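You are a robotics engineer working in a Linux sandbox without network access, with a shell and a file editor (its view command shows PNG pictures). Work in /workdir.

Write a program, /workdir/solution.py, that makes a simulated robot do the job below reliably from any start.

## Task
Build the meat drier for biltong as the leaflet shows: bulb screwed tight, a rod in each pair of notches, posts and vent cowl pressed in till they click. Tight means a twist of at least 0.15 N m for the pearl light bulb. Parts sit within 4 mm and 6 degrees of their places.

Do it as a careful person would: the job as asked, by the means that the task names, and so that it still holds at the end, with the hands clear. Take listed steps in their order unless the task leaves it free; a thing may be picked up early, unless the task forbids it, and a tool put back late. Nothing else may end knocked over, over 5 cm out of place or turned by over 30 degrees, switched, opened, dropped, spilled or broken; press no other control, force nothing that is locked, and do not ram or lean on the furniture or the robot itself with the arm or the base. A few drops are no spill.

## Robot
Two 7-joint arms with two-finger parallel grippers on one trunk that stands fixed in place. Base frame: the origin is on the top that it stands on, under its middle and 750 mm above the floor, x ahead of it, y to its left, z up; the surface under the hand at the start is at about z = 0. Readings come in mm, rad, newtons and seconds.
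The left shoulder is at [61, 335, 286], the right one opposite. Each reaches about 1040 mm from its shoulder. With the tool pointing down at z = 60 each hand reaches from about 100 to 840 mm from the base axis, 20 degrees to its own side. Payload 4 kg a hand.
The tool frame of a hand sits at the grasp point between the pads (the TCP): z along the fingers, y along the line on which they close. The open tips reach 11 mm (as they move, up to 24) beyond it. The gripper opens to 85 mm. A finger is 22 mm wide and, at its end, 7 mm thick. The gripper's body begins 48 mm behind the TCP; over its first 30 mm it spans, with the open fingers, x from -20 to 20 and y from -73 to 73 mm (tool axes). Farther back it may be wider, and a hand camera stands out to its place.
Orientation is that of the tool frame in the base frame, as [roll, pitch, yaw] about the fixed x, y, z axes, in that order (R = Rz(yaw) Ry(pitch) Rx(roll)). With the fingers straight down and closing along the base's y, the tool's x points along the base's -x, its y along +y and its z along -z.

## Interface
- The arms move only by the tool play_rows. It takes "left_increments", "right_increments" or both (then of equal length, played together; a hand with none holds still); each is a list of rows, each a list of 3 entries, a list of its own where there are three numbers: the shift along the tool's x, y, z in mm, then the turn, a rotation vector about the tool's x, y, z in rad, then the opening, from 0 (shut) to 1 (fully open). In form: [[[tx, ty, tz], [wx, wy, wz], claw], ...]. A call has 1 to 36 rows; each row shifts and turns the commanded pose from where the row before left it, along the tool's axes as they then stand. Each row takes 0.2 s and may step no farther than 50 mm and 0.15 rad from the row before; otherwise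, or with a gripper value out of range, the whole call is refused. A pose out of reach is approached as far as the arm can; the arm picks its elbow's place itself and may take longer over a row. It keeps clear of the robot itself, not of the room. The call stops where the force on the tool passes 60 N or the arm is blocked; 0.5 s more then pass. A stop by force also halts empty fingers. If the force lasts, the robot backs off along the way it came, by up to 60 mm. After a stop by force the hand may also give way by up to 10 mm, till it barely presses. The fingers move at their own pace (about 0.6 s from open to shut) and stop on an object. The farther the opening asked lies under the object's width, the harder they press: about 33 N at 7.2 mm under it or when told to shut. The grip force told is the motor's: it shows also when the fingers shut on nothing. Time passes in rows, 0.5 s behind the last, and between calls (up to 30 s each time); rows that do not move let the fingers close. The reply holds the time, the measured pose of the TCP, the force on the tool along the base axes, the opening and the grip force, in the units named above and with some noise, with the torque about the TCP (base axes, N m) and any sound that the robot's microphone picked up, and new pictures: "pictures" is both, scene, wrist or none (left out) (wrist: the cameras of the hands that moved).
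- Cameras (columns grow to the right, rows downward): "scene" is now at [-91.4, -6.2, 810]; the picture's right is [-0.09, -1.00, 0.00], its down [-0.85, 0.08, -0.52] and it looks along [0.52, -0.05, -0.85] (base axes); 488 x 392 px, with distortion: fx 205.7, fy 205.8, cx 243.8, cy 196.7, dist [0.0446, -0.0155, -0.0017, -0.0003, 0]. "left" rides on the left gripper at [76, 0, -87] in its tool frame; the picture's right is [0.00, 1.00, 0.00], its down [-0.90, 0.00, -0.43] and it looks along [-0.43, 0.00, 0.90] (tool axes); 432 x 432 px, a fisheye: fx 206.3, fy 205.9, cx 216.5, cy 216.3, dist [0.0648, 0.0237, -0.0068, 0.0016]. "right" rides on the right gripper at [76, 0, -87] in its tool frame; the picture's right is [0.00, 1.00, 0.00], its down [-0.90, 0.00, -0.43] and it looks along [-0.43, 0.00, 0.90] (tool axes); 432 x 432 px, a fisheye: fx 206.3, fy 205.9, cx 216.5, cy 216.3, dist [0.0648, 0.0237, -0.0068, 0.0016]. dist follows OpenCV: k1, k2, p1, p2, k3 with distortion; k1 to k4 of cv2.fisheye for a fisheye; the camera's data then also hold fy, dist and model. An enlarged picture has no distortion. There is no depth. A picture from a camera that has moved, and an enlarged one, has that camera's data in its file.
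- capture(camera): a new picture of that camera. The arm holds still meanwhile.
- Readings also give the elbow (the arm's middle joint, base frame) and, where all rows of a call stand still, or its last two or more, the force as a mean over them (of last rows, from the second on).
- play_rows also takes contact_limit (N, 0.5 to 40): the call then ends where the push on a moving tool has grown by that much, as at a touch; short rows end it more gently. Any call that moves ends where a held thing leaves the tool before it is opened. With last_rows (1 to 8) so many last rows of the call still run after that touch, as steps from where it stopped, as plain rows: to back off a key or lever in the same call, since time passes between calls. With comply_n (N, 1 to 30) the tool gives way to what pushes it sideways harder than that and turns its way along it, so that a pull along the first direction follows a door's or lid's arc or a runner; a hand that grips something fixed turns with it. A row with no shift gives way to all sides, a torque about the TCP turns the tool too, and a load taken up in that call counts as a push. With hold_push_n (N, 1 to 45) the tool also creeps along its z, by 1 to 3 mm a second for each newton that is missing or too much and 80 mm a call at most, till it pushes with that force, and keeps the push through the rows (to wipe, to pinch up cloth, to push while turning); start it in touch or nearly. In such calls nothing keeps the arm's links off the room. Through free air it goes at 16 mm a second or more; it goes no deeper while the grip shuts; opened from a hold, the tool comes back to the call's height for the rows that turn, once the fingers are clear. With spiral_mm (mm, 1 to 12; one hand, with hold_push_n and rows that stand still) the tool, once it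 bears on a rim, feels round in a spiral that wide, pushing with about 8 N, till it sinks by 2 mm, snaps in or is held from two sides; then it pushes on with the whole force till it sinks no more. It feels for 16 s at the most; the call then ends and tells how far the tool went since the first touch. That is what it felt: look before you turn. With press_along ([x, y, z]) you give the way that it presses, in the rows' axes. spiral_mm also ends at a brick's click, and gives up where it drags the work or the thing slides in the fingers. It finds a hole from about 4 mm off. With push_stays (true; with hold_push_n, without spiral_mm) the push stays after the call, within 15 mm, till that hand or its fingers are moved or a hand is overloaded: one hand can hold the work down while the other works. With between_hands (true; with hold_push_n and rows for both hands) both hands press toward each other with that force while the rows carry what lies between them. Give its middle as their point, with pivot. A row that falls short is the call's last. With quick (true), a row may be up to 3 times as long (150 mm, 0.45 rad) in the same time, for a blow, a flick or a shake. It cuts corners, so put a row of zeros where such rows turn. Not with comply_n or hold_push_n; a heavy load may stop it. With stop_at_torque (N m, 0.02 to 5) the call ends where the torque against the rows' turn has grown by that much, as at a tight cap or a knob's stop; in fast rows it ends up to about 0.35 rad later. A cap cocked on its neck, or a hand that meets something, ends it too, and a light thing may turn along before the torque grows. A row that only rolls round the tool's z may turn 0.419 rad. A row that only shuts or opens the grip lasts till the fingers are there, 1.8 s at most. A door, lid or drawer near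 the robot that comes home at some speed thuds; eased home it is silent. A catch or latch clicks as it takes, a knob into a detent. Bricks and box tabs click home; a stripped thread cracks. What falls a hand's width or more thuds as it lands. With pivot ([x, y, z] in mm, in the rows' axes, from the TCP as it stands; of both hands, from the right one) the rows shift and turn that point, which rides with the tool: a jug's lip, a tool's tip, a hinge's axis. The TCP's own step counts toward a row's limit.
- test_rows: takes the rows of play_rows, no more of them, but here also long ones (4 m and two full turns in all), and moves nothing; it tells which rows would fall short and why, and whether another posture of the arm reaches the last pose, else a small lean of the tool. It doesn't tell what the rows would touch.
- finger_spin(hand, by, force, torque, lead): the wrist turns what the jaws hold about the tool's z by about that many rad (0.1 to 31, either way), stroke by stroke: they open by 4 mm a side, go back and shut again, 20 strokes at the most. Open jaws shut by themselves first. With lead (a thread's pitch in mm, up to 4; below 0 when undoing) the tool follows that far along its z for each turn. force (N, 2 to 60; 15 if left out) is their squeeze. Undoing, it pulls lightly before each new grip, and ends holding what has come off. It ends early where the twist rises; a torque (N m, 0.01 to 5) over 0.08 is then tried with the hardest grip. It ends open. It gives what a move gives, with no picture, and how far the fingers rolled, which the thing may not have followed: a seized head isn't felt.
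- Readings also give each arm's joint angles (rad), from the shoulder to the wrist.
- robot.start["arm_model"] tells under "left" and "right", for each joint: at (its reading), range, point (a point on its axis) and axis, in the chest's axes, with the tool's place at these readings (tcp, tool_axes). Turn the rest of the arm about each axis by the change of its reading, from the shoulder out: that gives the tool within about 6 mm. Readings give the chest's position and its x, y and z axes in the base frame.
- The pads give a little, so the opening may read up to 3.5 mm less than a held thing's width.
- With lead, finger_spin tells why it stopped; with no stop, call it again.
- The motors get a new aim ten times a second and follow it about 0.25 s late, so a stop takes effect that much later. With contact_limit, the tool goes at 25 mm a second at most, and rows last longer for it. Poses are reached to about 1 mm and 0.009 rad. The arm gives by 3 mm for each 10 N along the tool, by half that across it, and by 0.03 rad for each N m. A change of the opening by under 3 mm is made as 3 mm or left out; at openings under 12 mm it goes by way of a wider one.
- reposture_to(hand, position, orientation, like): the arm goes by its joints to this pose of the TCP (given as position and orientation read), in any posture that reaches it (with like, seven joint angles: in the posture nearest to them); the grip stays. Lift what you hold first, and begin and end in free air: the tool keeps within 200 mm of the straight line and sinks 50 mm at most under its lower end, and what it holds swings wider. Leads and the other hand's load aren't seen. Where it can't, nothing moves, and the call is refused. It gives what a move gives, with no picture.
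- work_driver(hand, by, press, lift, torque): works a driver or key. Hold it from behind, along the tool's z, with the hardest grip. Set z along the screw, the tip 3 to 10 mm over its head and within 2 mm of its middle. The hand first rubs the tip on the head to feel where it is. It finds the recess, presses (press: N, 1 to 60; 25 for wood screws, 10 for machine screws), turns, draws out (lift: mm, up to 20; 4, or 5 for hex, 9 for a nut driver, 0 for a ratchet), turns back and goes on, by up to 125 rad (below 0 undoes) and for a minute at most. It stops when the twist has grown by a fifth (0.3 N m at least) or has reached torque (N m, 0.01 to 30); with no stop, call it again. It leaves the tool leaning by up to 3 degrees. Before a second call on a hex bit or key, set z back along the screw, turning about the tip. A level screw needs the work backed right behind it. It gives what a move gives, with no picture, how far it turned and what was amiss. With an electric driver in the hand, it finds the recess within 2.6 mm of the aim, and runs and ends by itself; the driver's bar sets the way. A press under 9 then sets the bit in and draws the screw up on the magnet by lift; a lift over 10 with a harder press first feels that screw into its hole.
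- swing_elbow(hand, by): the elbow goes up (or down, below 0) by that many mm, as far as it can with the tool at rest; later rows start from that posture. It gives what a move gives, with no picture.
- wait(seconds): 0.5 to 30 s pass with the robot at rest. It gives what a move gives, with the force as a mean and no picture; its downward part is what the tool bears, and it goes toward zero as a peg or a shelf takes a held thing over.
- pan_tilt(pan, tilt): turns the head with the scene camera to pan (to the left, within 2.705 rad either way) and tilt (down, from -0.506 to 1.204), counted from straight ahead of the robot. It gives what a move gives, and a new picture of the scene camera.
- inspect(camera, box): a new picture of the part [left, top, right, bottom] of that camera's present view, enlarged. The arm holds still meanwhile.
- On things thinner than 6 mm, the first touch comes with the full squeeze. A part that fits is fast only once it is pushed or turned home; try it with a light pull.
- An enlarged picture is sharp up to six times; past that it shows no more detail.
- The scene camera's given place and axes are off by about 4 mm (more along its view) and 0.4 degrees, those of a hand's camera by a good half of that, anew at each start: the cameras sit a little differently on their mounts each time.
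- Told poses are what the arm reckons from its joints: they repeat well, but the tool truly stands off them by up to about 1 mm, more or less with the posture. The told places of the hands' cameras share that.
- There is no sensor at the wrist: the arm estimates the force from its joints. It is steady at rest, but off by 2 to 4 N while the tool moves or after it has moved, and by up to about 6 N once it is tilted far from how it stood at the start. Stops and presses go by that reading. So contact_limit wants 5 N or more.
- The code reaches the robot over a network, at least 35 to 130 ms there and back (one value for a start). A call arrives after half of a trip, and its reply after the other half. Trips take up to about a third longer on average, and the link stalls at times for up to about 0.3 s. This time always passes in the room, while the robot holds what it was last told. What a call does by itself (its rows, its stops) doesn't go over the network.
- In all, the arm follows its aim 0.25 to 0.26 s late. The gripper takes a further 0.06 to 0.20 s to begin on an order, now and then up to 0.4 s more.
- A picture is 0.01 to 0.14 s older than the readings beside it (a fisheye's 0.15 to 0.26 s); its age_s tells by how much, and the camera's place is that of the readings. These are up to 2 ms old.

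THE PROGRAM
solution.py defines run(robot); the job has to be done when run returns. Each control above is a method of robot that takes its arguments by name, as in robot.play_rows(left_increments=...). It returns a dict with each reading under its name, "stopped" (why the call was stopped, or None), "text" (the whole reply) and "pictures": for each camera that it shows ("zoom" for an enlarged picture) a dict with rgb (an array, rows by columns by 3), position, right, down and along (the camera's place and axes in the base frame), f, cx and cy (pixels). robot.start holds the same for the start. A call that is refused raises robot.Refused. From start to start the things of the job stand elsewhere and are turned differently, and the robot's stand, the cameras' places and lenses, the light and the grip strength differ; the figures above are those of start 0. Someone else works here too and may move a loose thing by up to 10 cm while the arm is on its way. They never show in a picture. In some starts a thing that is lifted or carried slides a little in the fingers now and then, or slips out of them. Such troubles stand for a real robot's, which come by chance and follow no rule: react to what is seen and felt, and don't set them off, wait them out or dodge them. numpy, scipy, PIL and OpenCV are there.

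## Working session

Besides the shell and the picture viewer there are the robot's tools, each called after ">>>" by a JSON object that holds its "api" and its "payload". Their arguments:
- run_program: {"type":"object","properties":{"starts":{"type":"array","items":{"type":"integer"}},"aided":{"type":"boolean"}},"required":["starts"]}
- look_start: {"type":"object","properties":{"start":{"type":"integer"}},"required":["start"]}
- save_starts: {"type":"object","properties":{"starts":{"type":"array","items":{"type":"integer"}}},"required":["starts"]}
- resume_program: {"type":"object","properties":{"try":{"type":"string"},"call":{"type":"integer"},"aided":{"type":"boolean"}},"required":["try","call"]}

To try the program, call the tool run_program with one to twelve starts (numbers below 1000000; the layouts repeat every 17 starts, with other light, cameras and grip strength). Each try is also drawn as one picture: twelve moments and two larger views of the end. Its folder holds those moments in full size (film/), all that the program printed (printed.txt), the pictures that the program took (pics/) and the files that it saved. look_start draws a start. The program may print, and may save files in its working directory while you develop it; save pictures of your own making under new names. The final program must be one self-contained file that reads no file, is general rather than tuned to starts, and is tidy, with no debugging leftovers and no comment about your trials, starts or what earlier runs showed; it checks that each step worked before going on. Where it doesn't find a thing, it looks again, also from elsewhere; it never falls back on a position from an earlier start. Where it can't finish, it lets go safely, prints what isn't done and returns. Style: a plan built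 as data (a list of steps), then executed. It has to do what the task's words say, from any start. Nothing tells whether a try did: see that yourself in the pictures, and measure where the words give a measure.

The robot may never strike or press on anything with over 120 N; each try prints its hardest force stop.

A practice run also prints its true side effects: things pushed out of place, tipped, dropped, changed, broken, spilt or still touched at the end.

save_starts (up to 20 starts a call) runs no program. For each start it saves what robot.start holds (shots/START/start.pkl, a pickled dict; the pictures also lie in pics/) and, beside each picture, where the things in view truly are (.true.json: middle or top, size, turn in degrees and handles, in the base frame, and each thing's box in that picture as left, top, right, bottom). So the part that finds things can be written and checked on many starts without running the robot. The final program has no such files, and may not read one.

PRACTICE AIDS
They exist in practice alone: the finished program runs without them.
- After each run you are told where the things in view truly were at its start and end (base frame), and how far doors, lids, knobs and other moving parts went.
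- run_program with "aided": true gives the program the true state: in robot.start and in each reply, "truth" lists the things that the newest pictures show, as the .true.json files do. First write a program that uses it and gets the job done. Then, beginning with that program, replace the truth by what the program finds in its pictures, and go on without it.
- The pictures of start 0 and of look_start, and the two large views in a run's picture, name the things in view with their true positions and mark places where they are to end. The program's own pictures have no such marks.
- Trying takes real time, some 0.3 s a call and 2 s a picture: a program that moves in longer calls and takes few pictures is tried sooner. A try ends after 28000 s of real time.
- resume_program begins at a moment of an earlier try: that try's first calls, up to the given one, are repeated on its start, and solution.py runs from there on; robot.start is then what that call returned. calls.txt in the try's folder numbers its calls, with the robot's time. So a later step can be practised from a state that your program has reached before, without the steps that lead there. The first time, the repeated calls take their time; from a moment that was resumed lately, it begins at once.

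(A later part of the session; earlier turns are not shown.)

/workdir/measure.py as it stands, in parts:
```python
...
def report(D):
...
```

```bash
cd /workdir && sed -n 1,40p measure.py | cut -c1-200; ls runs/070_start615 runs/070_start615/film | head -30
```

```text
import numpy as np,sys
# per start: guard, end, pane, end, pane, rod x3, lid, bulb, post x4, cowl (x y each)
def report(D):
    for n,t in D.items():
        p=np.array(t.split(),float).reshape(-1,2); posts=p[10:14]; c=posts.mean(0)
        a=np.radians(135); R=lambda a:np.array([[np.cos(a),-np.sin(a)],[np.sin(a),np.cos(a)]])
        q=(posts-c)@R(a); nom=np.sign(q)*(90,60); a+=np.arctan2((nom[:,0]*q[:,1]-nom[:,1]*q[:,0]).sum(),(nom*q).sum())
        q=(p-c)@R(a); seat=np.zeros_like(q); seat[10:14]=nom
        for i in (1,3): seat[i,0]=90*np.sign(q[i,0])
        for i in (2,4): seat[i,1]=60*np.sign(q[i,1])
        seat[5:8,1]=np.round(q[5:8,1]/32)*32
        e=np.linalg.norm(q-seat,axis=1)
        print(n,'yaw %.1f'%np.degrees(a),'rods',np.round(q[5:8],1).tolist(),'worst rod %.1f other %.1f'%(e[5:8].max(),np.delete(e,[5,6,7]).max()))
if __name__=='__main__': report({
600:"439 -141 375 -76 396 -182 503 -203 481 -99 461 -118 440 -140 417 -163 439 -140 439 -141 545 -162 460 -247 417 -35 333 -120 439 -140",
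601:"438 -141 376 -77 395 -183 502 -205 481 -100 461 -118 440 -141 416 -163 439 -141 438 -141 544 -163 459 -248 418 -35 332 -120 439 -141",
602:"439 -140 376 -76 396 -183 503 -204 482 -99 464 -121 440 -140 417 -163 439 -141 439 -141 545 -163 459 -247 418 -35 333 -120 439 -141",
603:"439 -140 376 -75 395 -181 502 -204 481 -98 463 -117 440 -139 416 -163 438 -140 439 -141 544 -163 458 -247 419 -34 333 -118 438 -140",
604:"437 -141 376 -74 395 -181 501 -205 481 -98 462 -117 439 -139 416 -161 438 -141 438 -141 544 -164 457 -247 419 -34 333 -117 438 -141",
605:"438 -141 375 -77 395 -183 502 -205 481 -100 462 -118 440 -141 416 -164 438 -142 438 -142 544 -163 459 -248 417 -36 332 -120 438 -142",
606:"438 -140 375 -76 395 -183 502 -203 481 -98 461 -118 440 -140 417 -162 438 -140 438 -141 544 -162 459 -247 417 -35 332 -120 438 -140",
607:"439 -141 375 -76 395 -183 503 -203 481 -99 462 -118 440 -140 418 -163 439 -141 438 -141 545 -162 460 -247 417 -35 332 -120 439 -141",
608:"437 -141 498 -207 482 -99 376 -75 394 -181 414 -163 437 -142 461 -119 437 -140 438 -141 333 -116 421 -34 455 -248 543 -166 437 -140",
609:"439 -140 377 -76 398 -183 504 -204 482 -98 463 -118 441 -140 418 -162 440 -141 440 -141 546 -162 460 -247 419 -35 334 -119 440 -141",
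610:"439 -140 376 -75 397 -183 502 -204 481 -98 462 -117 440 -139 417 -163 439 -140 439 -140 544 -163 459 -247 419 -34 333 -118 439 -140",
611:"439 -142 378 -75 395 -182 500 -206 482 -100 462 -119 440 -140 416 -163 439 -141 439 -141 544 -166 456 -248 421 -35 333 -117 439 -141"})
runs/070_start615:
calls.txt
film
film.png
pics
printed.txt
solution.py

runs/070_start615/film:
00_0s.png
01_32s.png
02_91s.png
03_143s.png
04_206s.png
05_359s.png
06_445s.png
07_631s.png
08_871s.png
09_1156s.png
10_1284s.png
11_1482s.png
```

View /workdir/runs/070_start615/film.png

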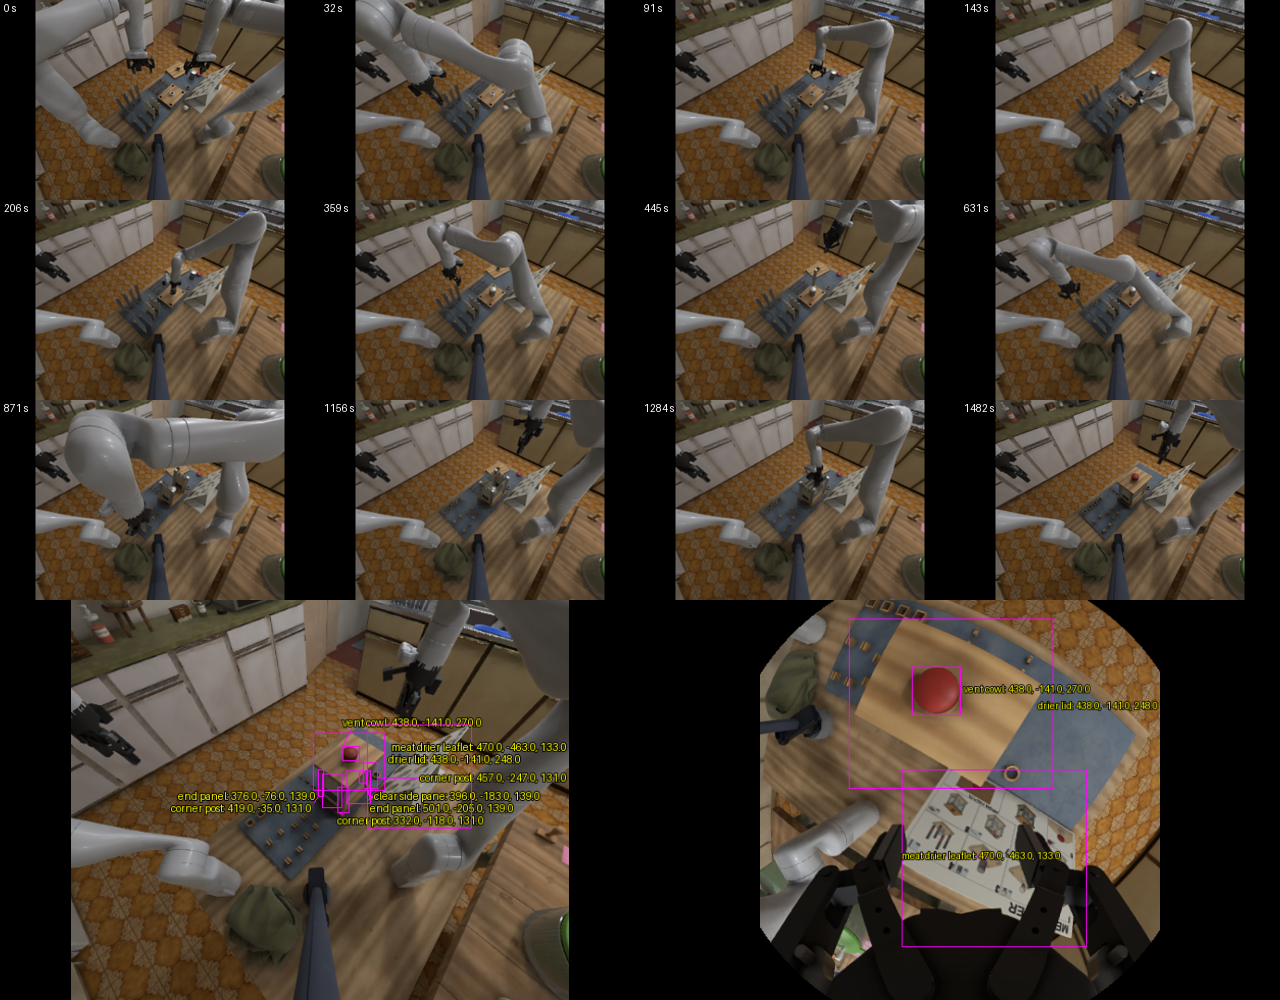

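```bash
cd /workdir && python3 - <<'EOF'
from measure import report
report({
612:"438 -141 375 -78 396 -183 503 -205 480 -98 462 -118 439 -140 416 -164 439 -142 438 -141 544 -162 459 -247 417 -35 332 -119 439 -142",
613:"438 -141 375 -78 396 -182 502 -205 481 -98 462 -118 438 -141 416 -163 438 -143 438 -141 544 -162 460 -247 417 -35 332 -120 438 -143",
614:"439 -141 376 -78 396 -183 503 -205 480 -99 462 -118 439 -141 417 -163 439 -141 439 -141 545 -163 460 -248 418 -35 333 -120 439 -141",
615:"438 -141 376 -76 396 -183 501 -205 482 -99 462 -118 439 -141 414 -163 438 -141 438 -141 544 -164 457 -247 419 -35 332 -118 438 -141",
616:"439 -141 375 -76 395 -182 501 -205 481 -98 461 -118 438 -141 415 -164 439 -140 438 -141 544 -163 459 -247 418 -35 332 -119 439 -140",
617:"439 -141 374 -78 395 -183 502 -206 481 -100 460 -117 438 -141 416 -164 439 -142 438 -142 544 -163 459 -248 417 -36 332 -121 439 -142",
618:"439 -140 376 -75 395 -181 501 -206 482 -100 462 -119 439 -140 416 -162 438 -142 438 -141 544 -165 457 -248 420 -34 333 -117 438 -142",
619:"439 -142 375 -77 394 -184 501 -206 480 -99 461 -118 438 -141 415 -163 438 -141 438 -141 544 -164 458 -248 418 -35 332 -119 438 -141",
620:"439 -141 374 -77 397 -183 502 -204 480 -98 462 -117 439 -141 416 -163 440 -141 439 -141 545 -162 460 -247 417 -35 333 -120 440 -141",
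621:"439 -141 502 -204 480 -98 375 -77 396 -183 416 -163 438 -142 462 -118 439 -140 439 -141 333 -120 417 -35 460 -247 545 -162 439 -140",
622:"439 -142 502 -205 481 -99 375 -77 397 -184 417 -163 439 -141 462 -118 437 -141 439 -142 333 -120 418 -35 460 -248 545 -163 437 -141",
623:"439 -141 376 -76 396 -182 503 -205 481 -99 464 -120 439 -141 416 -164 439 -140 439 -141 545 -164 459 -248 419 -35 333 -119 439 -140"})
EOF
head -5 runs/070_start615/calls.txt | cut -c1-250; for s in 612 613 614 615 616 617 618 619 620 621 622 623; do echo $s spin $(grep -c finger_spin runs/070_start$s/calls.txt) snap $(grep -c -i snap runs/070_start$s/calls.txt) thud $(grep -c -i thud runs/070_start$s/calls.txt); done; grep finger_spin runs/070_start615/calls.txt | cut -c1-400; cmp solution.py runs/070_start615/solution.py && echo same
```

```text
612 yaw 134.9 rods [[-0.8, -33.1], [-0.2, -1.2], [-1.0, 32.0]] worst rod 1.3 other 1.6
613 yaw 135.1 rods [[-0.6, -33.1], [0.2, 0.2], [0.2, 31.3]] worst rod 1.2 other 2.0
614 yaw 134.8 rods [[0.4, -32.9], [0.4, -0.4], [0.3, 30.8]] worst rod 1.3 other 1.6
615 yaw 134.0 rods [[-0.1, -33.2], [-0.7, -0.7], [0.8, 32.5]] worst rod 1.2 other 1.2
616 yaw 134.6 rods [[0.4, -32.3], [0.2, 0.2], [-0.0, 32.7]] worst rod 0.7 other 1.3
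617 yaw 135.0 rods [[2.1, -33.2], [0.7, -0.7], [-0.0, 31.1]] worst rod 2.5 other 1.5
618 yaw 133.5 rods [[-0.2, -32.2], [0.4, -1.1], [0.3, 30.8]] worst rod 1.2 other 1.3
619 yaw 134.3 rods [[0.7, -32.9], [0.4, -0.3], [0.7, 31.5]] worst rod 1.1 other 1.2
620 yaw 135.1 rods [[0.5, -33.4], [-0.2, -0.2], [0.6, 31.6]] worst rod 1.5 other 1.2
621 yaw 135.1 rods [[0.6, 31.6], [-0.2, 1.2], [-0.3, -32.7]] worst rod 1.3 other 1.2
622 yaw 134.8 rods [[0.3, 30.8], [0.4, -0.4], [0.4, -32.9]] worst rod 1.3 other 2.1
623 yaw 134.3 rods [[-2.1, -32.9], [0.4, -0.3], [-0.0, 32.2]] worst rod 2.3 other 1.5
1 1.3 s play_rows
2 2.3 s play_rows
3 5.7 s reposture_to
4 11.8 s reposture_to
5 12.8 s play_rows
612 spin 1 snap 0 thud 0
613 spin 1 snap 0 thud 0
614 spin 1 snap 0 thud 0
615 spin 1 snap 0 thud 0
616 spin 1 snap 0 thud 0
617 spin 1 snap 0 thud 0
618 spin 1 snap 0 thud 0
619 spin 1 snap 0 thud 0
620 spin 1 snap 0 thud 0
621 spin 1 snap 0 thud 0
622 spin 1 snap 0 thud 0
623 spin 1 snap 0 thud 0
113 268.7 s finger_spin
same
```

```bash
cd /workdir && python3 - <<'EOF'
import cv2,glob,numpy as np
ims=[]
for s in range(612,624):
    im=cv2.imread(f'runs/070_start{s}/film.png')[600:1000,760:1160].copy()
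    cv2.putText(im,str(s),(5,20),0,.7,(255,255,255),2); ims.append(cv2.resize(im,(330,330)))
cv2.imwrite('v/ends070.png',np.vstack([np.hstack(ims[i:i+4]) for i in (0,4,8)]))
EOF
```

```text
(no output)
```

View /workdir/v/ends070.png

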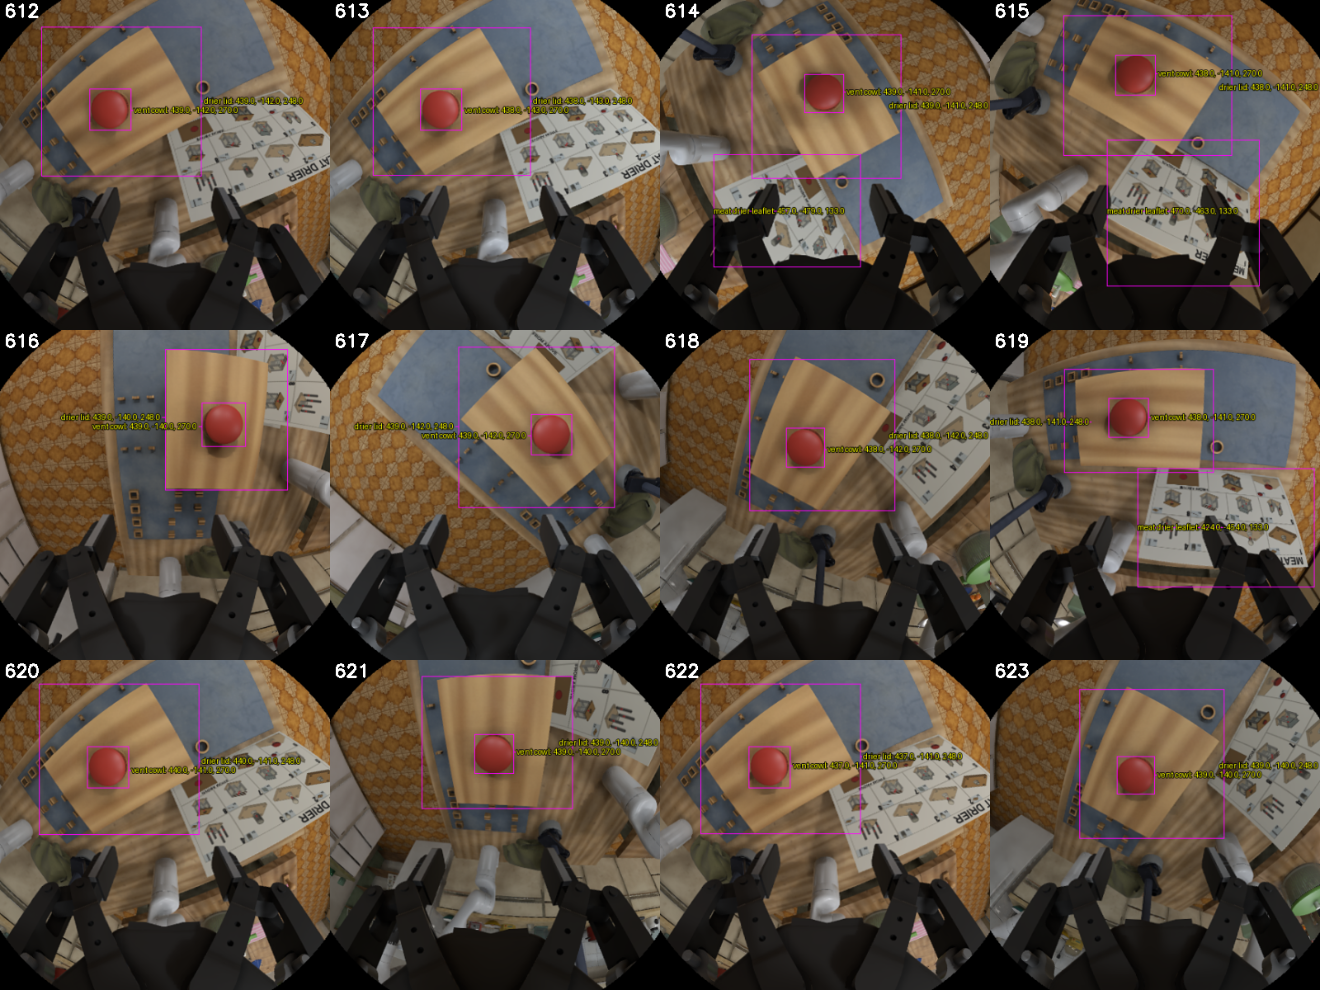

